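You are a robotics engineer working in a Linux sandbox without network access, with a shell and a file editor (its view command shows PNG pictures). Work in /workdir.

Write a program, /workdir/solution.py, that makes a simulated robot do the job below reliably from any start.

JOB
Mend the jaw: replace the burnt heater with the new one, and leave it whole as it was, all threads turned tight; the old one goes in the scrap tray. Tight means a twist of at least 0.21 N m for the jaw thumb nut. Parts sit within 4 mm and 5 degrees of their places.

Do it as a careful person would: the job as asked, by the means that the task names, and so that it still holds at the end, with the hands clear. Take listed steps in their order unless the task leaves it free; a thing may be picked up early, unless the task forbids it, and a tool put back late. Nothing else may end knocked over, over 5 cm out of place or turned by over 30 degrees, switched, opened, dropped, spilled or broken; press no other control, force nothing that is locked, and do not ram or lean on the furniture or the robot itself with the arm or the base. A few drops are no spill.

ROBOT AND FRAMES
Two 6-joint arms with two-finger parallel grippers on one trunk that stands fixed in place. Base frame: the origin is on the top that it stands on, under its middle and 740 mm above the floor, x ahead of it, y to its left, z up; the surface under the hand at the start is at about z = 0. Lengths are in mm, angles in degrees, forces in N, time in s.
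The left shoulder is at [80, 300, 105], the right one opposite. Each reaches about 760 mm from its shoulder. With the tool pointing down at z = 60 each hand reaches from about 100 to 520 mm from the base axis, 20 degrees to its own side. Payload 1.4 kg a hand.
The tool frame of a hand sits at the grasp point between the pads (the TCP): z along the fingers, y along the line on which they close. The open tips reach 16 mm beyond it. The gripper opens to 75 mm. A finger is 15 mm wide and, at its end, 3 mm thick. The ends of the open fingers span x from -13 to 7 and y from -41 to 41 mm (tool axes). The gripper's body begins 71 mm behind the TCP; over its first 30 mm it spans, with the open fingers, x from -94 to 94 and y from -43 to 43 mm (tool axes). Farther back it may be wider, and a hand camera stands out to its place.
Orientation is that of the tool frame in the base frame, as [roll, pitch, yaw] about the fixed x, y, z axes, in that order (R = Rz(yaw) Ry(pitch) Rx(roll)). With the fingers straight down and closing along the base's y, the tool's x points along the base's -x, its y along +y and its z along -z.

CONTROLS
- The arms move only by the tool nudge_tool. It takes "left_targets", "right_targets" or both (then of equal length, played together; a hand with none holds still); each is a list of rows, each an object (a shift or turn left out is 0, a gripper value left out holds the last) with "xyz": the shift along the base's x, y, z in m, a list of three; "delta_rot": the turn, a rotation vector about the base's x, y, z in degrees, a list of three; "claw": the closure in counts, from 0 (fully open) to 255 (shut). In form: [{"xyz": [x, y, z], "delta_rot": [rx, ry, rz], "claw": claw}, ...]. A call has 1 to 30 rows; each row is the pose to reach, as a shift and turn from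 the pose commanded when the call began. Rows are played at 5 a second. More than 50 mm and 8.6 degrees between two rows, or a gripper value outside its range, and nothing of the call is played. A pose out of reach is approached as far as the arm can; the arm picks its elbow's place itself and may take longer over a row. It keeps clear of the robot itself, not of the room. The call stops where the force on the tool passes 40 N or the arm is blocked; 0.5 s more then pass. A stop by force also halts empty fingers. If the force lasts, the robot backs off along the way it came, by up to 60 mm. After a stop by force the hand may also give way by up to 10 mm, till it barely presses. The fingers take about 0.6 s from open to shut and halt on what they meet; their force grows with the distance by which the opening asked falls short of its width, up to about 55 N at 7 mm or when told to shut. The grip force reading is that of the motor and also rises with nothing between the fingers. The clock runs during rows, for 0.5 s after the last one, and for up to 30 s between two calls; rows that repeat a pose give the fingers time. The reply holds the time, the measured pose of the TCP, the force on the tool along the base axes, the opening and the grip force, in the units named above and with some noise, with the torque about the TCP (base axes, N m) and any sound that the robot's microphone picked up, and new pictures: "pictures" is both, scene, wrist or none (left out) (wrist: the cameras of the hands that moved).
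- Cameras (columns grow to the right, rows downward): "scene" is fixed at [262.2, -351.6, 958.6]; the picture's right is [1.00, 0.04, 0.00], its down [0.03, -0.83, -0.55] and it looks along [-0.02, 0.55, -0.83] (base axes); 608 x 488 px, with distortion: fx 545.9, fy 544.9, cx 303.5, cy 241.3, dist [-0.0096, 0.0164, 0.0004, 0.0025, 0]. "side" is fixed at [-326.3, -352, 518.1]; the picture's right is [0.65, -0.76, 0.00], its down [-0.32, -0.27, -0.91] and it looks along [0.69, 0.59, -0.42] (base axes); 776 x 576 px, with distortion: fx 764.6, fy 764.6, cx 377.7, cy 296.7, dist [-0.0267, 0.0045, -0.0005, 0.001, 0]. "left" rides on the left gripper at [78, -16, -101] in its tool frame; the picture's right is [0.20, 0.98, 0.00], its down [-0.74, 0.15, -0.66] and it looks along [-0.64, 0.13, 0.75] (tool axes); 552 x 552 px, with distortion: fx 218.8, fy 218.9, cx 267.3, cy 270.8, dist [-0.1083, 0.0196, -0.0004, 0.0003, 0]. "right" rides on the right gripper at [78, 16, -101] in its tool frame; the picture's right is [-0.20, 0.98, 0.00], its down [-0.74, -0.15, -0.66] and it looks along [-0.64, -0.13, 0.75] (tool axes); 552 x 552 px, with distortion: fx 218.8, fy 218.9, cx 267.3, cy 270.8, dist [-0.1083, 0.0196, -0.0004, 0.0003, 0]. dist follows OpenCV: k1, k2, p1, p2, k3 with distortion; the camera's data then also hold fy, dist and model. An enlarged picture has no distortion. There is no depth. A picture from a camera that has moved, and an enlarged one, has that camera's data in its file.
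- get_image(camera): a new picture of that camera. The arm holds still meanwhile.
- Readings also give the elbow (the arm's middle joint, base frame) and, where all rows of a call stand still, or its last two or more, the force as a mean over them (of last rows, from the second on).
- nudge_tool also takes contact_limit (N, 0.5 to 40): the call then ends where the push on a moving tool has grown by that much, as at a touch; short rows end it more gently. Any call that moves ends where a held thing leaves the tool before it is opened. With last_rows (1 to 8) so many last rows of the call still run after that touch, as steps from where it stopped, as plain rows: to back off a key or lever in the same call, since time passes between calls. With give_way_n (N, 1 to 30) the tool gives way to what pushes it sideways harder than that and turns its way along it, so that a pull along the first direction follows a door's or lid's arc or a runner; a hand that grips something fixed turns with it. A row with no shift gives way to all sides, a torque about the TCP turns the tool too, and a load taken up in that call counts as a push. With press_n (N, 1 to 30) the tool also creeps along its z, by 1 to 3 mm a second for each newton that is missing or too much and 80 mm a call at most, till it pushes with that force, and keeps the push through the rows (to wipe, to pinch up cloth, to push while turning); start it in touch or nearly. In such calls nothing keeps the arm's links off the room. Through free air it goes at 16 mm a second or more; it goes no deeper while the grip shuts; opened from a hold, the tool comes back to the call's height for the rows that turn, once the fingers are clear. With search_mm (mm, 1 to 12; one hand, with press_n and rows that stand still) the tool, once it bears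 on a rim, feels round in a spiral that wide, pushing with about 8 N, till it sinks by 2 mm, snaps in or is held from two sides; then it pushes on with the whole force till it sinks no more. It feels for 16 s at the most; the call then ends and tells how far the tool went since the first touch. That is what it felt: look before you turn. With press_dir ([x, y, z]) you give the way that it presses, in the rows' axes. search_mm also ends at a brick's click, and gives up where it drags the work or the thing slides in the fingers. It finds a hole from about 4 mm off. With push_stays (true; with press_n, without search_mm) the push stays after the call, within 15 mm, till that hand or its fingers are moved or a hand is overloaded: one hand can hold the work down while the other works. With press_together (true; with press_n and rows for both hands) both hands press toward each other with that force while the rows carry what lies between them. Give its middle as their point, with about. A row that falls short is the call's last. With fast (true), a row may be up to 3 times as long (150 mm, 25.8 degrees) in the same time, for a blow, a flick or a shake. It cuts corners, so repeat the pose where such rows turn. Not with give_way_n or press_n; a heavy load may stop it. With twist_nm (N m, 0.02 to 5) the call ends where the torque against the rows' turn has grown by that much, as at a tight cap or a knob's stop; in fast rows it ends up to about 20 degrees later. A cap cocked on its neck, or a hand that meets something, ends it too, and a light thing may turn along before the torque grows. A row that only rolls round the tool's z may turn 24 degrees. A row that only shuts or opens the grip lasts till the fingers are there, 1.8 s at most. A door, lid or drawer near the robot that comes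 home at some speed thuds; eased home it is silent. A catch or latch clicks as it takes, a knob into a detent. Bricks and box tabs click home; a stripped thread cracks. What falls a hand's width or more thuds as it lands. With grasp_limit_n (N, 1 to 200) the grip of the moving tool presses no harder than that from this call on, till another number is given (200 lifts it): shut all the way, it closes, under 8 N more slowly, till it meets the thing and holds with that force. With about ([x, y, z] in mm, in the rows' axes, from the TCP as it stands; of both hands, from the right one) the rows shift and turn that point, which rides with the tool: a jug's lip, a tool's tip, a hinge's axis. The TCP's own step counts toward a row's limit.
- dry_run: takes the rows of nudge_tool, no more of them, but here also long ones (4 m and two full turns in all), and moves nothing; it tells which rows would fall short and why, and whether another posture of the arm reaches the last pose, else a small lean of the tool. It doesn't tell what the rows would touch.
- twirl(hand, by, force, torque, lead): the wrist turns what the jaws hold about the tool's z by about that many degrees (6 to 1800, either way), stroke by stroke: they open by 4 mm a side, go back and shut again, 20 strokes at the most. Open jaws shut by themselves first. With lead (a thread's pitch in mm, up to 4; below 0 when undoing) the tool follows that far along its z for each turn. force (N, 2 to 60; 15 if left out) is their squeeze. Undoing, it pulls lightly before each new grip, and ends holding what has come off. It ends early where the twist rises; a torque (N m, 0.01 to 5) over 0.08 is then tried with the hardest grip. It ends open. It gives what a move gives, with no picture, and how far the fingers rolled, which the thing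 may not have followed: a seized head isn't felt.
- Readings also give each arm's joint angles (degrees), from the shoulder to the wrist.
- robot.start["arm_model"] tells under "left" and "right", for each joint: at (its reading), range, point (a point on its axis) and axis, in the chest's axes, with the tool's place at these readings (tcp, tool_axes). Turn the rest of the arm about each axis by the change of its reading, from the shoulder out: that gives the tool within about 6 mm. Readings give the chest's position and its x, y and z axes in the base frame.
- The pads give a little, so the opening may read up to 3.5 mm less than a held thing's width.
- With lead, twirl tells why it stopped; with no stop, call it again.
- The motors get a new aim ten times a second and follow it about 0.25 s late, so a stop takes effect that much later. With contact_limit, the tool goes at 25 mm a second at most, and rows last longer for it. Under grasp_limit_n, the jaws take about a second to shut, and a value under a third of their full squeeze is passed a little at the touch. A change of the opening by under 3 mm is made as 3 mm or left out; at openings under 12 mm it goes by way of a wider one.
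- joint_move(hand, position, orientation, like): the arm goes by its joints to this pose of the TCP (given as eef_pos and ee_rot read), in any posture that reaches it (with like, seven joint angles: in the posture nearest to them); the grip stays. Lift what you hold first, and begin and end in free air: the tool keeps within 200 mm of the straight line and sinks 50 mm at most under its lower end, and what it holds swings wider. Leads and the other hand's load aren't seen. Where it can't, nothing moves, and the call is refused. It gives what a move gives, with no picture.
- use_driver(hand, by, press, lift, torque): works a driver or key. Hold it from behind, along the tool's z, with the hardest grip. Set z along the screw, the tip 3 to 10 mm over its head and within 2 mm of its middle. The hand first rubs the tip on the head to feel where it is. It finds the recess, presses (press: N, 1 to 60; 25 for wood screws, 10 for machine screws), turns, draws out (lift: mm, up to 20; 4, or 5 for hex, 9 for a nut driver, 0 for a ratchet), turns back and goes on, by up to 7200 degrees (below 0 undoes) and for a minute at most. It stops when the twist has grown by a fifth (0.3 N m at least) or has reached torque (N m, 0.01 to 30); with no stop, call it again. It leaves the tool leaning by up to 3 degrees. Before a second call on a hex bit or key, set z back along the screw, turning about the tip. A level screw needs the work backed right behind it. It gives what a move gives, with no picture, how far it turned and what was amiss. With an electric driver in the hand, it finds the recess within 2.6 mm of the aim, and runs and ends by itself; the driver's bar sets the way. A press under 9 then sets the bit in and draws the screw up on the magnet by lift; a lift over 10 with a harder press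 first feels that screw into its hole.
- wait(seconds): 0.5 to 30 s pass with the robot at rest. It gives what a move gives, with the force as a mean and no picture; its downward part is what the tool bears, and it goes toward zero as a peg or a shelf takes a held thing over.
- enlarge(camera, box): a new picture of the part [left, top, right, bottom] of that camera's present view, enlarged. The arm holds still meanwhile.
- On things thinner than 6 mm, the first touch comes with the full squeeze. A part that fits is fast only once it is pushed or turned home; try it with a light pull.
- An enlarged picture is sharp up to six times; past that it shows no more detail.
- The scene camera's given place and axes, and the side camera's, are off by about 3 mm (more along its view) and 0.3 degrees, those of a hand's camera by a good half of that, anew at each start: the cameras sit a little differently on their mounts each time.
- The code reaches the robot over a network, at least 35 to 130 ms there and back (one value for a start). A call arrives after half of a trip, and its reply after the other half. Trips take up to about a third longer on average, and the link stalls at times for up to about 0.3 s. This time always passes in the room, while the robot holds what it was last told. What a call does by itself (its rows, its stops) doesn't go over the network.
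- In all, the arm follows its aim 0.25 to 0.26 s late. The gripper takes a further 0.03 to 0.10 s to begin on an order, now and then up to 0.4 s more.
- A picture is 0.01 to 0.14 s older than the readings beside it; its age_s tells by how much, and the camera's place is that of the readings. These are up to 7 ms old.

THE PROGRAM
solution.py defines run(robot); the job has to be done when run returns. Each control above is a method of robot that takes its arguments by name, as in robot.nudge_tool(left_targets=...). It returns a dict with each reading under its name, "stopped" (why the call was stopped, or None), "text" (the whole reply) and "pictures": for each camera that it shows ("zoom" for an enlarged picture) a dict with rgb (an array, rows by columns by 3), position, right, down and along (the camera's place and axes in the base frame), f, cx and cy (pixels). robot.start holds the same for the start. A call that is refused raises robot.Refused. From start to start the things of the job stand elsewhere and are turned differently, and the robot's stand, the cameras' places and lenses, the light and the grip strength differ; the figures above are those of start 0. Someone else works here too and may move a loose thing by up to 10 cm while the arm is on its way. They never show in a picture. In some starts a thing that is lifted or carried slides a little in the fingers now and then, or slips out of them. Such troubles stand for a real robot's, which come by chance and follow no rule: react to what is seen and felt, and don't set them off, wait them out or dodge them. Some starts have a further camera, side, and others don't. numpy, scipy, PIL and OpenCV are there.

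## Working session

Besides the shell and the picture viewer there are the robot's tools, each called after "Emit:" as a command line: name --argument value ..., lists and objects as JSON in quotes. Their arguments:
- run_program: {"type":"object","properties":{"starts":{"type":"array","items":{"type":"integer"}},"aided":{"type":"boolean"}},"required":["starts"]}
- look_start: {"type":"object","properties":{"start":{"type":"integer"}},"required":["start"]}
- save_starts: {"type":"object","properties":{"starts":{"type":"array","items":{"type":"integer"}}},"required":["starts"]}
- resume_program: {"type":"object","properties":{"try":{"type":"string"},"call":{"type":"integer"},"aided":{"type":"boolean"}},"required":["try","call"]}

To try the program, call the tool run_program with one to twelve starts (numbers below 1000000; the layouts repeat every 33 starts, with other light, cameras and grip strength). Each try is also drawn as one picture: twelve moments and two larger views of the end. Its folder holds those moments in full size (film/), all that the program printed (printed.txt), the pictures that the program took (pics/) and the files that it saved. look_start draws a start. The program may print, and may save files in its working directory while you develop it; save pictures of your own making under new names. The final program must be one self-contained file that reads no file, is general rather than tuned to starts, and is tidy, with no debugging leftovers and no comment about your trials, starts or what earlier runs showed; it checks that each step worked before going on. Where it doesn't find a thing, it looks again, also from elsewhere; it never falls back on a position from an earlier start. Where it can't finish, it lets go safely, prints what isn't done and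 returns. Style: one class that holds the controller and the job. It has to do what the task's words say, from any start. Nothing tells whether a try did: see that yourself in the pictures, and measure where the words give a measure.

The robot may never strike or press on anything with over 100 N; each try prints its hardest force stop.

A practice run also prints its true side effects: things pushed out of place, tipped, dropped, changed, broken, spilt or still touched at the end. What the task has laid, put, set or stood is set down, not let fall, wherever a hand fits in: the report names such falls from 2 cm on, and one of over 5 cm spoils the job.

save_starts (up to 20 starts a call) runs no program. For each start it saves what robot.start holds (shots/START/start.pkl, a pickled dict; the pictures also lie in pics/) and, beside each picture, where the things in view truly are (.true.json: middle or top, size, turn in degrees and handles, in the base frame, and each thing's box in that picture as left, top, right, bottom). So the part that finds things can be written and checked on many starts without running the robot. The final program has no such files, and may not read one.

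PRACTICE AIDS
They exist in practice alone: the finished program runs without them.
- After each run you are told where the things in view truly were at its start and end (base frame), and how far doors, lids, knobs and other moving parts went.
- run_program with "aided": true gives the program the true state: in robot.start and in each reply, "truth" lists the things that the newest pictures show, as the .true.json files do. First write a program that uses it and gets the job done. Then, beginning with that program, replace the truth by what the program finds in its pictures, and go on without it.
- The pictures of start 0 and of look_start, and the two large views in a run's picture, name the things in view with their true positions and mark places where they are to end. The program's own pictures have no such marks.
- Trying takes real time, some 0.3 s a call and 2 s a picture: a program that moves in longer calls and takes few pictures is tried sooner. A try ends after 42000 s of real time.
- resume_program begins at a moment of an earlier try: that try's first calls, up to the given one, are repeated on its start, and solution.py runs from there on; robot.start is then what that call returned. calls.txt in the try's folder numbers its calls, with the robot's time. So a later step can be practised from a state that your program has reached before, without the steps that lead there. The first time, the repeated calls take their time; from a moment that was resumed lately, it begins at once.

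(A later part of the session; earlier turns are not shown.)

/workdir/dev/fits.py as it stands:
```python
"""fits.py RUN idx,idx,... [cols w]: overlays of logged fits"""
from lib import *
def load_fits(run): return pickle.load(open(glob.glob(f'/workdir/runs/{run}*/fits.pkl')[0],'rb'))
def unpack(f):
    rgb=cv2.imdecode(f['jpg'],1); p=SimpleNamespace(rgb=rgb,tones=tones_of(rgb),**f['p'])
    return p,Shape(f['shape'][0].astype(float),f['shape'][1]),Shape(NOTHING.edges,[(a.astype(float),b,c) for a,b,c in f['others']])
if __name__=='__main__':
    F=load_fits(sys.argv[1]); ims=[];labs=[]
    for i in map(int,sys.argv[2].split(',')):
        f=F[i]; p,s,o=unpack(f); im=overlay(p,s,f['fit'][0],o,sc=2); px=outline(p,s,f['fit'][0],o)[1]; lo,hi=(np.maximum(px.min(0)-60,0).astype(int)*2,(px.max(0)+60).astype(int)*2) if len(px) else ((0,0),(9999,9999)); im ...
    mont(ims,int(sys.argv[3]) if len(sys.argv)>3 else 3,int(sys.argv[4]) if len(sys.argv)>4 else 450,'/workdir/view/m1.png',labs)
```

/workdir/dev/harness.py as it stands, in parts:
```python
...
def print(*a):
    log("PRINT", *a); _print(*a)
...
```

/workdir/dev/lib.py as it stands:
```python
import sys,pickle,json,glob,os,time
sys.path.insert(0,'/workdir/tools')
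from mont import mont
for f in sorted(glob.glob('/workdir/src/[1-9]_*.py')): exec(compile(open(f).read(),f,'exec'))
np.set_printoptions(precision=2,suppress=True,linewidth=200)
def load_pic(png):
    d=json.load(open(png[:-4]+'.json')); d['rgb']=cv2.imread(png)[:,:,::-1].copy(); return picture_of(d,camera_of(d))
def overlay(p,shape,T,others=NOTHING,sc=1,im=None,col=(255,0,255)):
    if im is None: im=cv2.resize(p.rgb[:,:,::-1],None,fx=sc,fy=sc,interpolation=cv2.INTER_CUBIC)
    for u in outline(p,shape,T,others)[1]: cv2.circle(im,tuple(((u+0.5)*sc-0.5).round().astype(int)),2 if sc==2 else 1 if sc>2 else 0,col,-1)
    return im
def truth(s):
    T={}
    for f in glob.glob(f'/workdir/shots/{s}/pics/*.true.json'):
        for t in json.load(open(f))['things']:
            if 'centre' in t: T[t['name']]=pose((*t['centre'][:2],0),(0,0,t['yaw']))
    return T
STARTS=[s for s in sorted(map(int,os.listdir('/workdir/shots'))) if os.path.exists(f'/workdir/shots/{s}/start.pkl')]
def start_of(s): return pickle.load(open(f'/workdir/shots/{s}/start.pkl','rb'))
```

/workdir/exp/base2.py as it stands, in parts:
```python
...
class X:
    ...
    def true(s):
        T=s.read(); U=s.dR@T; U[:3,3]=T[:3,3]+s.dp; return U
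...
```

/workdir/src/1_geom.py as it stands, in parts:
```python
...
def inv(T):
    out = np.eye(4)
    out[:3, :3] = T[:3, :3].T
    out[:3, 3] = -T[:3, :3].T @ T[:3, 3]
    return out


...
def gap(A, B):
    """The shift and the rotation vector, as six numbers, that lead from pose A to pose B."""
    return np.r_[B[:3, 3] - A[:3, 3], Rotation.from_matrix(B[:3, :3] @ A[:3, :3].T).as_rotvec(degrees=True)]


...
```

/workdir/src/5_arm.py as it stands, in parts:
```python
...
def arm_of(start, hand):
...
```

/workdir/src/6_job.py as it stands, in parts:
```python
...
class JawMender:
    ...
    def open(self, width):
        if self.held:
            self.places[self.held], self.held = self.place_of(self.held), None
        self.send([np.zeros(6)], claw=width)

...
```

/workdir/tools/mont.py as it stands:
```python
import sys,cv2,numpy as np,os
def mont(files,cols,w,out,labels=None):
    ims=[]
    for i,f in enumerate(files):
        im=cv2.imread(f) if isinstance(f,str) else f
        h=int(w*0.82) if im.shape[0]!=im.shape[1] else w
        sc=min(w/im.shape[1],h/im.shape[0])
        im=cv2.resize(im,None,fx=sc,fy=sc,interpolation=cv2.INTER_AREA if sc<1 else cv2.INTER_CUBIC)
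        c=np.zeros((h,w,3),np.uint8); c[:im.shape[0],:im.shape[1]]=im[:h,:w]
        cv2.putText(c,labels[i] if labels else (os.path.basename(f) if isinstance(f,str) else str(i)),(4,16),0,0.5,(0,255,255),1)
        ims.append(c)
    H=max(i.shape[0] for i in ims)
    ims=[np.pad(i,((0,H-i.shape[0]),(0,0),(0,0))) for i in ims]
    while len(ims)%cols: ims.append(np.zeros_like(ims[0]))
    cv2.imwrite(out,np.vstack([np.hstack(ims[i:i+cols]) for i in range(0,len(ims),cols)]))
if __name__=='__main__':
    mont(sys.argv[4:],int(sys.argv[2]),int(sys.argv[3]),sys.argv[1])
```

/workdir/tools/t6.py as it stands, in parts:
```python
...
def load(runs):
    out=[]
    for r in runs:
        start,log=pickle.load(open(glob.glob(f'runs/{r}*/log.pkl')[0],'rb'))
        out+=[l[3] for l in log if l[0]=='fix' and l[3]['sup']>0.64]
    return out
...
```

```bash
cd /workdir && n=$(grep -n "PRINT.*slipped" runs/023_start22/trace.txt | head -1 | cut -d: -f1); sed -n "$((n-9)),\$p" runs/023_start22/trace.txt | cut -c1-235 | head -100
```

```text
    1 rows [-0.36  0.22 -6.18  0.07  0.03  0.2 ]   -> #357 t416.4 J[   1.19 -131.6    43.34] z[0.23 0.06] yaw -179.4 F[-0.7, -0.2, 0.1] Tz 0.02 w34.7 g0.1
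 > lower 0
    7 rows [ -0.1   -1.17 -12.19  -0.     0.12  -0.1 ]  {'contact_limit': 6} -> #358 t418.4 J[   2.65 -130.92   30.7 ] z[ 0.41 -0.05] yaw -179.7 F[0.8, -0.7, 0.8] Tz 0.02 w34.7 g0.1
 < short -0.58
    1 rows [0. 0. 0. 0. 0. 0.] claw 0 {'grasp_limit_n': 50} -> #359 t419.4 J[   2.17 -130.69   30.3 ] z[ 0.42 -0.04] yaw -179.7 F[-1.2, 0.4, -0.2] Tz 0.02 w13.7 g53.6
    6 rows [-0.18 -0.04 32.26 -0.   -0.02 -0.  ]   -> #360 t421.1 J[   1.83 -130.55   60.19] z[0.24 0.15] yaw -179.7 F[0.6, 0.2, -4.3] Tz -0.02 w13.7 g54.3
 > set_down 27 1.2 4
 > travel
    9 rows [ 92.62 -95.39  60.01  -0.73   0.1   -0.31]   -> #361 t422.5 J[  0.44 -83.93 119.79] z[-0.03  0.15] yaw -179.9 F[-0.4, 0.3, 0.0] Tz -0.06 w0.0 g42.0 stopped in row 5 (left hand): the held thing left the tool; the commanded p
PRINT the bar slipped from the fingers
    1 rows [0. 0. 0. 0. 0. 0.] claw 34  -> #362 t423.7 J[  0.45 -83.51 119.77] z[-0.02  0.24] yaw -179.9 F[-0.3, -0.1, 0.4] Tz 0.0 w33.9 g0.0
    5 rows [-0.26 -0.   24.99  0.    0.   -0.  ]   -> #363 t425.3 J[  0.36 -84.24 143.89] z[-0.02  0.25] yaw -179.9 F[-0.2, -0.2, -1.2] Tz -0.02 w33.9 g0.0
 > seek bar
  measure bar False [fit 90 sup 0.34 len 397 d [  5.48 -10.74  -0.84   0.03  -0.04  -2.74]] J [  0.28 -83.85   0.     0.     0.     0.09] 
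 > find bar 260
 > travel
    10 rows [-12.66  13.75  14.11   2.63  -0.45 -50.36]   -> #366 t429.2 J[   0.17 -103.45  159.69] z[-0.01 -0.01] yaw -230.0 F[0.7, -0.8, 0.6] Tz -0.06 w33.9 g0.1
 > spot left 260
 < spot [fit 92 sup 0.87 len 299 d [-6.17 -0.56  1.49 -0.98  0.26  0.22]] like 1.00 [264.99 296.1    1.49  -0.84   0.6   42.22]
 > pick bar
 > choose_grasp bar
 < grasp [ -0.    0.   31.5   0.  180.    0. ] lean 0.0
    1 rows [0. 0. 0. 0. 0. 0.] claw 34  -> #371 t432.6 J[   0.24 -103.52  159.59] z[-0.01 -0.01] yaw -230.0 F[1.4, -0.1, 0.7] Tz 0.0 w33.9 g0.1
 > travel
    12 rows [-20.71  20.29 -86.21  -2.69   0.98  47.16]   -> #372 t435.6 J[   0.94 -130.25   74.95] z[0.62 0.52] yaw -183.2 F[0.2, -0.1, 0.7] Tz 0.02 w33.9 g0.0
    1 rows [-0.8  -0.38 -1.98 -0.19  0.19  0.46]   -> #373 t436.4 J[   2.48 -131.49   72.28] z[1.17 0.07] yaw -183.0 F[0.0, -0.9, 0.0] Tz -0.02 w33.9 g0.0
  measure bar True [fit 93 sup 0.72 len 364 d [-0.23  0.08 -1.14  0.13 -0.13  0.36]] like 1.00 J [   2.36 -130.45    0.35   -1.04   -0.81  177.63] 
    2 rows [  1.06  -0.16 -22.43   0.01  -0.64   0.61]   -> #376 t438.6 J[   1.25 -130.59   48.95] z[0.6  0.72] yaw -182.4 F[0.2, 0.4, 1.2] Tz 0.0 w33.9 g0.0
  measure bar True [fit 94 sup 0.69 len 380 d [ 0.11 -0.25 -0.52  0.15 -0.15 -0.11]] like 1.00 J [   2.46 -130.2    -0.18   -0.71   -0.81  177.51] 
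    1 rows [-0.05 -1.03 -5.26  0.29 -0.02 -0.18]   -> #379 t440.7 J[   2.65 -130.79   43.79] z[0.69 0.71] yaw -182.3 F[0.8, -0.5, 0.0] Tz -0.01 w33.9 g0.1
 > lower 0
    7 rows [  0.6    0.08 -12.58   0.29  -0.01  -0.18]  {'contact_limit': 6} -> #380 t442.7 J[   2.56 -129.84   32.11] z[0.44 0.41] yaw -182.3 F[-0.6, -0.5, 0.0] Tz -0.04 w33.9 g0.1
 < short 0.79
    1 rows [0. 0. 0. 0. 0. 0.] claw 0 {'grasp_limit_n': 50} -> #381 t443.7 J[   2.43 -129.84   31.  ] z[0.35 0.52] yaw -182.4 F[1.8, 0.1, 1.0] Tz -0.04 w13.7 g54.4
    6 rows [-0.18 -0.02 32.28  0.01 -0.03 -0.  ]   -> #382 t445.5 J[   1.38 -128.17   61.32] z[-0.11  0.74] yaw -182.5 F[0.0, 0.3, -3.6] Tz -0.05 w13.7 g53.3
 > set_down 27 1.2 4
 > travel
    29 rows [  92.71  -99.23   61.03    9.27   -3.79 -177.15]   -> #383 t449.6 J[  1.37 -52.25 122.28] z[0.26 0.46] yaw 72.0 F[-1.4, 0.5, -1.4] Tz -0.01 w0.0 g41.7 stopped in row 18 (left hand): the held thing left the tool; the comman
PRINT the bar slipped from the fingers
    1 rows [0. 0. 0. 0. 0. 0.] claw 34  -> #384 t450.5 J[  1.42 -51.92 122.25] z[0.2  0.59] yaw 71.8 F[0.0, 0.1, -0.1] Tz -0.02 w33.9 g0.1
    5 rows [-0.26  0.1  24.97  0.    0.    0.  ]   -> #385 t452.1 J[  1.65 -52.17 147.68] z[0.2  0.59] yaw 71.8 F[0.4, -0.1, -0.8] Tz 0.0 w33.9 g0.1
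 > seek bar
  measure bar False [fit 95 sup 0.28 len 296 d [-0.15  1.39 -0.03 -0.   -0.    6.45]] J [  1.55 -51.87   0.     0.     0.    72.  ] 
 > find bar 260
 > travel
    10 rows [-15.05  16.79  10.65  -1.83   1.54  53.01]   -> #388 t456.0 J[  2.5  -72.04 157.93] z[0.29 0.14] yaw -235.5 F[2.1, -1.4, 0.9] Tz -0.01 w33.9 g0.2
 > spot left 260
 < spot [fit 101 sup 0.41 len 397 d [ -5.43 -10.59   4.88   0.07  -1.84  -2.85]] [-0.21 -1.28  1.79 -0.01  0.01 -0.01]
 > spot scene 260
 < spot [fit 105 sup 0.14 len 277 d [ -9.54   9.2    0.07  -0.03   0.03 -15.28]] [-0.21 -1.28  1.79 -0.01  0.01 -0.01]
 > spot side 260
 < spot [fit 111 sup 0.30 len 392 d [ 4.58  7.44 -0.12 -0.01 -0.01 -4.02]] [-0.21 -1.28  1.79 -0.01  0.01 -0.01]
 > travel
    14 rows [-0.63  1.24  2.56 -2.91  1.02 70.17]   -> #404 t466.9 J[  1.5  -71.86 159.48] z[-0.01 -0.25] yaw -165.0 F[-0.1, 0.1, -0.3] Tz -0.03 w33.9 g0.1
 > spot left 260
 < spot [fit 117 sup 0.30 len 357 d [-25.52  13.53  -1.57  -0.03  -0.65   2.33]] [-0.21 -1.28  1.79 -0.01  0.01 -0.01]
 > spot scene 260
 < spot [fit 121 sup 0.04 len 324 d [ 8.9  40.27  0.16 -0.08 -0.04 -4.63]] [-0.21 -1.28  1.79 -0.01  0.01 -0.01]
 > spot side 260
 < spot [fit 127 sup 0.07 len 453 d [ -6.42 -23.5   -0.09  -0.03  -0.     0.16]] [-0.21 -1.28  1.79 -0.01  0.01 -0.01]
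 > travel
    24 rows [   2.49   -4.2    -0.94    6.22   -2.28 -140.06]   -> #420 t479.8 J[  0.58 -72.35 159.35] z[ 0.   -0.14] yaw 55.3 F[0.2, -0.3, -1.2] Tz 0.02 w33.9 g0.0
 > spot left 260
 < spot [fit 131 sup 0.20 len 385 d [15.1  -1.4   4.98  0.3   3.75 -0.47]] [-0.21 -1.28  1.79 -0.01  0.01 -0.01]
 > spot scene 260
 < spot [fit 135 sup 0.04 len 325 d [ 8.35 39.47  0.2  -0.02 -0.05 -3.99]] [-0.21 -1.28  1.79 -0.01  0.01 -0.01]
 > spot side 260
 < spot [fit 141 sup 0.22 len 407 d [-2.55  3.05 -0.08 -0.16 -0.71 -6.19]] [-0.21 -1.28  1.79 -0.01  0.01 -0.01]
 > travel
    20 rows [ 46.14 113.65  -1.22  -5.15   0.86 121.32]   -> #434 t490.4 J[-108.6  -111.79  158.42] z[-0.12  0.11] yaw -183.8 F[-0.8, -0.2, -0.8] Tz -0.04 w33.9 g0.0
 > spot left 260
 < spot [fit 143 sup 0.54 len 401 d [ 23.25 -33.01 -21.36  -3.89  -8.54  -2.93]] like 0.71 [ 589.03  175.77  -22.45    6.81   -9.   -122.42]
 > pick bar
 > choose_grasp bar
 < grasp [   1.56   -0.     31.36 -179.32    0.     15.69] lean 10.000000000000012
    1 rows [0. 0. 0. 0. 0. 0.] claw 34  -> #439 t493.7 J[-108.67 -111.72  158.5 ] z[-0.12  0.12] yaw -183.8 F[-0.5, 0.4, -0.7] Tz 0.01 w33.9 g0.1
 > travel
    18 rows [ 227.36 -190.98 -104.85    0.26  -14.26   16.93]   -> #440 t498.1 J[-142.56  189.17   88.52] z[-15.45  11.99] yaw -167.3 F[2.6, -0.8, 1.3] Tz 0.02 w33.9 g0.0 stops so far: 1, the hardest at 40 N stopped in row 18 (left han
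PRINT the arm was stopped on its way
    1 rows [0. 0. 0. 0. 0. 0.] claw 34  -> #441 t498.9 J[-142.63  189.1    88.52] z[-15.43  11.9 ] yaw -167.3 F[3.0, -0.4, 0.1] Tz 0.0 w33.9 g0.1 stops so far: 1, the hardest at 40 N
    5 rows [-0.7   0.15 24.67  0.01  0.02  0.  ]   -> #442 t500.5 J[-142.78  189.32  116.12] z[-15.7   12.35] yaw -167.5 F[-3.5, 1.1, -1.0] Tz -0.03 w33.9 g0.0 stops so far: 1, the hardest at 40 N
 > seek bar
  measure bar False [fit 144 sup 0.14 len 497 d [ 4.39 -4.81  0.61  0.55 -0.24 -3.7 ]] J [-142.11  183.83  -22.45    8.97    2.34   12.29] 
 > find bar 260
 > travel
    21 rows [-146.32  151.58   37.03   14.75   13.81  -54.47]   -> #445 t506.7 J[-141.92  -20.46  156.68] z[-4.27  3.74] yaw -221.8 F[2.7, 0.5, 0.9] Tz 0.01 w33.9 g0.0 stops so far: 1, the hardest at 40 N
    1 rows [ 0.45 -0.2   2.38 -0.02 -0.32 -0.22]   -> #446 t507.4 J[-141.37  -19.91  158.62] z[-4.45  3.98] yaw -222.1 F[1.1, -1.3, 0.0] Tz 0.0 w33.9 g0.1 stops so far: 1, the hardest at 40 N
 > spot left 260
 < spot [fit 150 sup 0.50 len 429 d [  7.9  -32.29  -2.97  -4.86 -11.15  -1.25]] like 0.93 [ 560.94   87.46   -2.99    9.53  -11.66 -126.72]
 > pick bar
 > choose_grasp bar
 < grasp [   0.    -0.    31.5 -180.     0.     0. ] lean 0.0
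    1 rows [0. 0. 0. 0. 0. 0.] claw 34  -> #455 t513.7 J[-141.3   -19.84  158.84] z[-4.46  3.97] yaw -222.1 F[1.4, 0.3, -0.4] Tz 0.05 w33.9 g0.1 stops so far: 1, the hardest at 40 N
 > travel
    20 rows [ 108.37 -234.67  -87.1   -16.21   -1.82   48.22]   -> #456 t518.5 J[-58.45 224.92 104.23] z[-5.63 15.82] yaw -172.9 F[1.9, -0.1, 0.2] Tz 0.01 w33.9 g0.0 stops so far: 2, the hardest at 40 N stopped in row 20 (left hand): t
PRINT the arm was stopped on its way
    1 rows [0. 0. 0. 0. 0. 0.] claw 34  -> #457 t519.2 J[-58.46 224.92 104.25] z[-5.64 15.82] yaw -172.9 F[2.7, -0.2, 0.9] Tz -0.01 w33.9 g0.0 stops so far: 2, the hardest at 40 N
    5 rows [-0.26  0.11 25.55 -1.17 -2.79 -0.01]   -> #458 t520.9 J[-57.77 223.47 127.52] z[-6.85 18.14] yaw -173.1 F[-1.9, 0.3, -0.3] Tz -0.01 w33.9 g0.0 stops so far: 2, the hardest at 40 N
 > seek bar
  measure bar False [fit 151 sup 0.31 len 470 d [ 4.08  3.35 -1.44  0.64 -0.3  -3.21]] J [-59.85 226.5   -2.99  11.65   3.51   7.74] 
```

View /workdir/runs/023_start22/film.png

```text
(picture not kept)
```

```bash
cd /workdir; grep -n -B14 -A9 "PRINT.*did not go" runs/023_start4/trace.txt runs/023_start15/trace.txt -h | cut -c1-235; for s in 19 21; do echo "### $s"; grep -n -B7 -A11 "PRINT.*not where" runs/023_start$s/trace.txt | cut -c1-215; done
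```

```text
312-    30 rows [-164.41  165.31  -10.23    4.44  -10.64 -177.59]   -> #320 t369.0 J[-240.96  -10.45   76.42] z[-0.26  0.01] yaw -178.3 F[0.0, -0.3, -0.3] Tz -0.02 w11.3 g50.0
313-    1 rows [-0.99  1.48 -2.4  -0.28 -0.27  0.4 ]   -> #321 t369.7 J[-242.58  -10.57   73.2 ] z[ 0.06 -0.25] yaw -178.0 F[-0.2, -1.5, -1.7] Tz -0.04 w11.3 g50.1
314-  measure tray True [fit 92 sup 0.63 len 290 d [-2.33  5.54  4.91  0.26  0.27  0.26]] like 1.00 J [-274.63   -8.86    4.91   -0.58   -0.   -177.65] 
315- > choose_goal
316- > set_down 35 3 8
317- > travel
318-    3 rows [-1.85  5.88 -2.79  0.36  0.05  0.37]   -> #324 t372.1 J[-249.08   -7.18   70.64] z[-0.3   0.15] yaw -177.5 F[-0.6, -1.4, -0.6] Tz -0.03 w11.3 g50.4
319- > hold_over 47 3
320-  measure burnt heater True [fit 93 sup 0.77 len 196 d [-0.03 -0.1  -0.01  0.01  0.02 -0.14]] like 1.00 J [-250.49   -7.31   63.16   -0.68    0.24 -177.64] in hand [-1.38  0.09  7.49]
321- > lower 8
322-    28 rows [  0.24  -1.27 -54.88  -0.16   0.06  -0.02]  {'contact_limit': 6} -> #327 t378.5 J[-248.21   -8.04   31.79] z[-0.28  0.05] yaw -177.4 F[-0.5, -0.5, 1.1] Tz 0.0 w11.6 g49.7 stopped in row 23 (right hand): the force on th
323-    9 rows [  0.25   0.13 -16.08  -0.08  -0.    -0.11]  {'contact_limit': 10} -> #328 t379.8 J[-247.78   -8.33   31.85] z[-0.18  0.06] yaw -177.4 F[-0.2, -1.9, -0.9] Tz 0.0 w11.6 g49.9 stopped in row 4 (right hand): the force on th
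324- < short 8.12
325-    6 rows [ 0.02  0.16 35.   -0.    0.   -0.  ]   -> #329 t381.6 J[-248.02   -6.79   63.82] z[-0.08 -0.02] yaw -177.4 F[0.0, -0.9, -1.6] Tz 0.01 w11.6 g49.9
326:PRINT the burnt heater did not go down
327- > pick burnt heater
328- > choose_goal
329- > travel
330-    3 rows [-0.71 -0.47 14.93  0.13  0.09 -0.11]   -> #330 t382.8 J[-248.33   -7.52   79.59] z[-0.08 -0.01] yaw -177.2 F[0.8, -1.1, -2.5] Tz 0.04 w11.6 g49.7
331-  measure tray True [fit 94 sup 0.83 len 243 d [ 0.88  0.68  4.93  0.09  0.09 -0.18]] like 1.00 J [-274.49   -7.76    9.85   -0.78   -0.01 -177.83] 
332- > choose_goal
333- > set_down 35 3 8
334- > travel
335-    3 rows [ 0.81  0.08 -4.27  0.21  0.18 -0.49]   -> #333 t385.1 J[-247.01   -8.1    76.37] z[-0.27 -0.04] yaw -177.4 F[0.2, 1.5, -1.6] Tz 0.04 w11.6 g50.0
--
381- > hold_over 39 3
382-  fix True [fit 95 sup 0.80 len 404 d [ 0.27 -0.23  0.37  0.26 -0.39 -0.09]] change [-0.22  0.02 -0.11 -0.01  0.    0.07]
383-  measure bar True [fit 96 sup 0.79 len 352 d [-0.93  0.61  0.25 -0.08 -0.06 -0.01]] like 1.00 J [-0.95  0.24 89.67  0.11 -0.21  0.2 ] in hand [ 1.13 -0.22 31.18]
384- > hold_over 27 1.2
385-    2 rows [  0.81  -0.91 -12.69   0.07   0.22  -0.18]   -> #373 t469.0 J[  0.97  -0.63 109.4 ] z[-0.04 -0.18] yaw 0.0 F[0.1, 0.9, -2.8] Tz 0.03 w13.6 g50.3
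386-    1 rows [ 0.81  0.38 -1.19  0.21 -0.06  0.  ]   -> #374 t469.9 J[  0.75   0.42 107.15] z[-0.14 -0.17] yaw 0.1 F[-1.0, 0.0, -2.9] Tz 0.0 w13.6 g49.8
387-    1 rows [ 0.22 -0.52  1.1   0.13 -0.13 -0.1 ]   -> #375 t470.7 J[  1.94  -0.15 106.62] z[-0.14 -0.17] yaw -0.2 F[2.5, 1.0, -2.7] Tz 0.02 w13.6 g49.8
388-  fix True [fit 97 sup 0.86 len 407 d [ 0.75 -0.22  0.15  0.29 -0.16 -0.16]] change [-0.77  0.21 -0.11 -0.04 -0.01  0.12]
389-  measure bar True [fit 98 sup 0.74 len 352 d [ 0.34 -0.33  1.02 -1.24 -1.23  0.01]] like 0.91 J [ 0.54 -1.   76.35 -0.21 -1.8  -0.07] in hand [ 0.66 -0.22 30.16]
390- > lower 4
391-    16 rows [  1.34   0.15 -30.33   1.41   1.03   0.16]  {'contact_limit': 6} -> #380 t477.6 J[ 2.07 -0.45 84.33] z[-1.55  0.01] yaw -0.3 F[0.2, 0.7, 1.7] Tz 0.02 w13.6 g49.4 stopped in row 16 (right hand): the force on the tool ch
392-    5 rows [ 0.25  0.74 -8.23  0.26  0.21  0.28]  {'contact_limit': 10} -> #381 t479.0 J[ 1.52 -0.08 84.06] z[-2.06  0.1 ] yaw -0.2 F[-2.1, 0.3, -0.5] Tz -0.02 w13.6 g49.8 stopped in row 4 (right hand): the force on the tool change
393- < short 3.93
394-    5 rows [-0.21 -0.09 27.03 -0.   -0.01 -0.  ]   -> #382 t480.7 J[  2.39   0.27 106.94] z[-2.19  0.08] yaw 0.0 F[-0.8, 0.2, -4.1] Tz 0.0 w13.6 g50.1
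395:PRINT the bar did not go down
396- > pick bar
397- > set_down 27 1.2 4
398- > travel
399-    3 rows [-0.7   0.52 12.15 -0.24 -0.14 -0.01]   -> #383 t481.9 J[  2.46   0.94 119.92] z[-2.09  0.27] yaw 0.1 F[0.7, -1.3, -4.1] Tz 0.01 w13.6 g50.6
400- > hold_over 39 3
401-  fix True [fit 99 sup 0.84 len 336 d [-0.59 -0.2   0.44  0.33 -0.34  0.09]] change [ 0.71  0.13 -0.1   0.02 -0.01 -0.14]
402-  measure bar True [fit 100 sup 0.85 len 346 d [ 0.15 -0.08 -4.52 -0.18 -0.18  0.27]] like 0.92 J [ 1.27  1.52 85.28  0.27 -0.06  0.21] in hand [ 0.33 -0.2  34.67]
403- > hold_over 27 1.2
404-    1 rows [-1.75 -0.   -8.34 -0.14  0.26 -0.22]   -> #388 t485.7 J[  0.49   0.06 112.22] z[-1.96 -0.08] yaw -0.2 F[1.9, -0.1, -2.3] Tz 0.02 w13.6 g50.2
### 19
370- > choose_grasp bar
371- < grasp [ -0.    0.   31.5   0.  180.    0. ] lean 0.0
372-    1 rows [0. 0. 0. 0. 0. 0.] claw 34  -> #363 t450.0 J[-3.89  1.36 86.45] z[11.19  0.18] yaw 0.8 F[0.9, 1.5, -0.5] Tz -0.02 w33.8 g0.3
373- > travel
374-    8 rows [-87.78 -98.47 -15.17   7.42   7.    -0.14]   -> #364 t452.2 J[   0.18 -131.94   73.08] z[ 0.28 -0.28] yaw -0.4 F[1.9, -0.9, 0.4] Tz 0.01 w33.8 g0.0
375-    1 rows [ 1.84  0.81 -2.61  0.34 -0.09  0.58]   -> #365 t453.1 J[   0.98 -129.55   69.88] z[0.06 0.02] yaw 0.3 F[-0.3, 0.5, -0.2] Tz -0.01 w33.8 g0.0
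376-  measure bar False [fit 96 sup 0.21 len 374 d [ 4.82 13.06 -0.28  0.    0.   -1.08]] J [   0.9  -130.07   -1.04    0.01   -0.07    0.16] 
377:PRINT the bar is not where it was
378-    1 rows [0. 0. 0. 0. 0. 0.] claw 34  -> #368 t455.3 J[   0.98 -129.55   69.88] z[0.06 0.02] yaw 0.3 F[0.2, 0.1, -0.5] Tz 0.02 w33.8 g0.1
379-    5 rows [-0.33 -0.06 25.11 -0.   -0.01  0.  ]   -> #369 t456.9 J[   2.54 -129.13   93.09] z[0.13 0.11] yaw 0.5 F[-0.1, 0.1, -0.7] Tz -0.01 w33.8 g0.0
380- > seek bar
381-  measure bar False [fit 97 sup 0.20 len 390 d [ 4.97 12.31 -0.38  0.    0.   -1.23]] J [   0.9  -130.07   -1.04    0.01   -0.07    0.16] 
382- > find bar 260
383- > travel
384-    14 rows [-18.58 -12.58  63.36  -1.99  -2.27  60.02]   -> #372 t461.8 J[   0.11 -149.22  159.22] z[-0.26 -0.07] yaw 60.3 F[0.6, 0.9, 0.0] Tz -0.03 w33.8 g0.0
385- > spot right 260
386- < spot [fit 99 sup 0.92 len 429 d [-4.06 -3.38 -0.72  0.44 -0.86  1.81]] like 1.00 [ 195.23 -229.58   -0.72    0.77   -0.63  -46.19]
387- > pick bar
388- > choose_grasp bar
### 21
369- < grasp [   0.    -0.    31.5 -180.     0.     0. ] lean 0.0
370-    1 rows [0. 0. 0. 0. 0. 0.] claw 34  -> #361 t453.5 J[-4.67  0.7  89.23] z[11.9   0.15] yaw 0.2 F[0.8, -0.8, 0.2] Tz 0.01 w34.7 g0.0
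371- > travel
372-    30 rows [-85.2  -89.85  -0.34  -5.92   9.32 162.58]   -> #362 t460.2 J[  -3.33 -116.12   89.71] z[-0.72  3.92] yaw -196.9 F[0.4, -0.2, 0.6] Tz 0.0 w34.7 g0.1
373-    5 rows [ -7.39 -11.71 -18.66  -2.95   1.77  17.18]   -> #363 t461.9 J[  -0.06 -131.83   71.37] z[ 0.36 -0.45] yaw -179.9 F[0.7, 0.1, 0.1] Tz 0.01 w34.7 g0.0
374-    1 rows [ 1.02  2.29 -0.48  0.5  -0.16  0.15]   -> #364 t462.7 J[  -0.72 -130.04   69.85] z[ 0.16 -0.43] yaw -179.8 F[-0.3, -1.1, 0.2] Tz 0.01 w34.7 g0.0
375-  measure bar False [fit 95 sup 0.04 len 394 d [ 5.09 11.31  0.19 -0.    0.01  4.06]] J [  -0.93 -129.49   -0.55    0.01   -0.11    0.26] 
376:PRINT the bar is not where it was
377-    1 rows [0. 0. 0. 0. 0. 0.] claw 34  -> #367 t465.0 J[  -0.58 -129.9    69.97] z[ 0.16 -0.33] yaw -179.8 F[0.8, -0.3, 1.0] Tz 0.0 w34.7 g0.1
378-    5 rows [ 0.02  0.02 25.06  0.01 -0.01 -0.  ]   -> #368 t466.6 J[   0.05 -128.32   95.07] z[ 0.28 -0.05] yaw -179.8 F[-0.4, 0.2, -0.6] Tz 0.0 w34.7 g0.0
379- > seek bar
380-  measure bar False [fit 96 sup 0.05 len 355 d [ 5.98 10.42  0.79  0.01  0.   -0.03]] J [  -0.93 -129.49   -0.55    0.01   -0.11    0.26] 
381- > find bar 260
382- > travel
383-    23 rows [ -15.29   -6.83   66.48   -4.31    0.28 -118.15]   -> #371 t473.3 J[  -0.95 -149.37  158.33] z[ 0.03 -0.11] yaw 62.6 F[0.0, 0.1, 0.3] Tz 0.0 w34.7 g0.1
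384- > spot right 260
385- < spot [fit 98 sup 0.88 len 416 d [-0.49 -3.16 -1.29  0.3  -0.16  2.63]] like 1.00 [ 201.61 -214.62   -1.29   -0.03   -0.43  134.63]
386- > pick bar
387- > choose_grasp bar
```

```bash
cd /workdir && cat > dev/heights.py <<'E'
import re,glob,sys
for pat in sys.argv[1:]:
  for f in sorted(glob.glob(f'/workdir/runs/{pat}*/trace.txt')):
    out=f.split('/')[3]+':'
    for l in open(f):
        if l.startswith('==') and 'nut' in l: out+='\n   '+l.split()[1]+':'
        m=re.match(r'\s+measure \w+ nut True .* J \[\s*(\S+)\s+(\S+)\s+(\S+)',l)
        if m and 55<float(m[3])<76 and 'in hand' not in l: out+=f' {float(m[3])-64:.1f}'
        if 'PRINT' in l and 'twist' in l: out+=' T'+l.split()[4]
    print(out)
E
python3 dev/heights.py 023_start20 023_start4 023_start12 023_start19; cat > dev/t2.py <<'E'
from lib import *
for s in STARTS:
    T=truth(s)
    if 'leaflet' in T and 'clamp bar' in T:
        g=gap(np.eye(4),inv(T['clamp bar'])@T['leaflet']); print(s,g[[0,1,5]].round(0),end=' | ')
print([t for t in json.load(open(glob.glob('/workdir/shots/0/pics/*scene*.true.json')[0]))['things'] if t['name']=='leaflet'])
a=arm_of(start_of(0),'right'); print(a.limits,a.at,a.points[0])
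E
cd dev; python3 t2.py
```

```text
023_start20:
   1: -0.3 0.5 1.2 1.9 2.7 3.5 4.1 4.8 5.5 6.5 7.0
   2: -0.8 -0.0 0.4 1.1 2.0 2.5 3.4 4.0 4.8 5.6 6.2
   7: 4.9 4.6 4.6 2.4 1.8 1.0 0.3 T0.06 0.1 T0.05 -1.5 T0.05 -0.3 T0.45
   8: 6.3 5.7 4.8 3.9 1.1 2.4 1.8 1.0 T0.01 0.4 T0.04 -0.2 T0.41 -0.0 -0.6
023_start4:
   1: -0.6 0.3 0.8 1.5 2.1 2.9 3.8 4.4 5.2 6.0 6.6
   2: -0.6 -0.2 0.4 1.0 2.0 2.6 3.3 4.3 4.8 6.0 6.4
   7: 6.2 5.5 4.7 4.1 3.2 2.5 1.3 0.6 T0.04 0.4 T0.05 -0.8 T0.40
   8: 7.4 6.3 5.6 4.0 4.2 3.5 2.7 2.0 1.0 0.5 T0.40 -0.2 0.0
023_start12:
   1: -0.7 0.3 0.9 1.6 2.3 3.2 3.9 4.6 5.4 6.0 6.9
   2: -0.3 -0.0 0.8 1.5 2.2 2.9 3.9 4.6 5.3 6.0 6.6
   7: 6.0 4.8 4.2 3.5 2.7 2.2 1.5 0.7 T0.05 -0.1 T0.01 -0.3 T0.47
   8: 6.0 5.4 4.4 3.8 3.1 2.1 1.7 0.8 T0.05 0.2 T0.05 -0.2 T0.44 0.2 -0.0
023_start19:
   1: -0.2 0.6 1.3 1.8 2.6 3.3 4.1 4.7 5.6 6.4 7.2
   2: -0.4 0.3 0.8 1.5 2.4 3.0 3.9 4.5 5.3 6.0 6.6
   7: 6.6 5.8 4.7 4.0 3.3 2.7 1.8 1.1 -0.1 T0.03 0.2 T0.46
   8: 7.1 6.3 5.6 4.8 4.3 3.5 2.6 1.9 1.3 0.3 T0.43 -0.4 -0.1
0 [ 66. 272.  16.] | 1 [ -4. 197.  -1.] | 2 [ 41. 209.  -9.] | 3 [ 82. 211.   1.] | 4 [ 81. 216.   4.] | 5 [-124.  200.    6.] | 6 [ 20. 267.   0.] | 7 [-10. 208.  11.] | 8 [-20. 267.   5.] | 9 [ 95. 170.   1.] | 10 [100. 264.  -4.] | 11 [ 42. 253.  -1.] | 12 [ 69. 250.   4.] | 13 [ 19. 265.   4.] | 14 [-71. 185.  -3.] | 15 [ 64. 240.  18.] | 17 [ 23. 281.  -7.] | 18 [ 93. 240.   4.] | 19 [-13. 245. -20.] | 20 [ 84. 244.   1.] | 21 [ 84. 217. -10.] | 22 [-61. 240.  11.] | 23 [ -4. 200.  -3.] | 24 [ 48. 242.  12.] | 25 [-112.  226.  -10.] | 26 [-65. 225. -14.] | 27 [ 40. 216.  15.] | 28 [ 76. 224.   6.] | 29 [ -5. 276. -14.] | 30 [  6. 276.   1.] | 31 [-16. 209. -10.] | 32 [-10. 246.  17.] | 33 [ 66. 272.  16.] | 34 [ -4. 197.  -1.] | 35 [ 41. 209.  -9.] | 36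 [ 82. 211.   1.] | 66 [ 66. 272.  16.] | 67 [ -4. 197.  -1.] | [{'name': 'leaflet', 'centre': [502.0, -30.0, 133.0], 'size': [420.0, 193.0, 265.0], 'yaw': -119.0, 'tilt': 0, 'foot_top_z': [0.0, 265.0], 'box': [343, 238, 570, 490]}]
[[-148.  173.]
 [ -88.  118.]
 [  28.  175.]
 [ -88.   88.]
 [   2.  178.]
 [-118.  118.]] [ 0.26  4.08 99.07 76.71 89.74  0.65] [  60.1 -300.    64. ]
```

```bash
cd /workdir && n=$(grep -n "PRINT.*slipped" runs/023_start23/trace.txt | head -1 | cut -d: -f1); sed -n "$n,\$p" runs/023_start23/trace.txt | grep "spot \[\|==\|measure second\|PRINT" | cut -c1-200 | head -24; cat > dev/t3.py <<'E'
from fits import *
ims=[];labs=[]
for run,idx in (('023_start23',(73,80,90)),('023_start22',(95,97,113))):
    F=load_fits(run)
    for i in idx: ims.append(cv2.imdecode(F[i]['jpg'],1)[:,:,::-1]); labs.append(f'{run} {i}')
mont(ims,3,450,'/workdir/view/m1.png',labs)
E
cd dev; python3 t3.py
```

```text
PRINT the second nut slipped from the fingers
  measure second nut False [fit 73 sup 0.16 len 179 d [ -4.69  10.56 -10.02  -0.24   1.4   -0.  ]] J [-152.42 -130.56    0.      0.      0.    105.86] 
 < spot [fit 101 sup 0.15 len 158 d [-4.59  5.3   1.88 -3.15 -0.16 -0.39]] like 1.00 [ 387.85 -319.99   -3.53    0.24    0.13 -115.43]
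== 3 persist take_off bar
== 4 persist scrap burnt heater
== 5 persist lay_in new heater
== 6 persist close bar
== 7 persist screw_on first nut
PRINT first nut: twist 0.01 N m
PRINT first nut: twist 0.42 N m
== 8 persist screw_on second nut
  measure second nut False [fit 165 sup 0.02 len 168 d [ 8.43  7.43 11.62 -0.06  0.06  0.  ]] J [ 151.44 -110.63   -3.53    0.15    0.19  -70.43] 
PRINT the second nut is not where it was
  measure second nut False [fit 166 sup 0.02 len 175 d [14.38 11.03  7.97 -0.02  0.11  0.  ]] J [ 151.44 -110.63   -3.53    0.15    0.19  -70.43] 
 < spot [fit 194 sup 0.43 len 19 d [ 3.91  3.85  4.48 -0.05  0.34 -1.58]] like 1.00 [ 502.91 -431.69   22.99  -94.9    17.42  128.86]
  measure second nut False [fit 195 sup 0.33 len 157 d [ 5.46  4.03  2.31  0.23 -0.2   0.93]] J [ 311.78 -108.27   22.99   95.17   20.4  -130.51] 
PRINT the second nut is not where it was
  measure second nut False [fit 196 sup 0.12 len 155 d [ 1.38  4.86  9.83  0.1   0.29 -0.05]] J [ 311.78 -108.27   22.99   95.17   20.4  -130.51] 
 < spot [fit 210 sup 0.17 len 32 d [-0.53  5.47 28.02  0.13 -0.46 -0.68]] like 1.00 [ 649.05 -605.27   24.42  -84.25   33.59  116.12]
  measure second nut False [fit 211 sup 0.24 len 171 d [11.93 11.98  5.19 -0.17 -0.28  0.2 ]] J [ 537.85 -127.69   24.42  104.36    1.38 -142.46] 
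PRINT the second nut is not where it was
  measure second nut False [fit 212 sup 0.05 len 165 d [-2.27 -0.93  1.92  0.19 -0.    0.46]] J [ 537.85 -127.69   24.42  104.36    1.38 -142.46] 
 < spot [fit 254 sup 0.12 len 156 d [ 2.65  3.   -6.16 -0.42  5.24  0.89]] [ 1.87  0.14  0.2   0.   -0.02  0.01]
 < spot [fit 296 sup 0.14 len 124 d [-12.87  -2.81  17.41  -0.31   0.44  -0.19]] [ 1.87  0.14  0.2   0.   -0.02  0.01]
```

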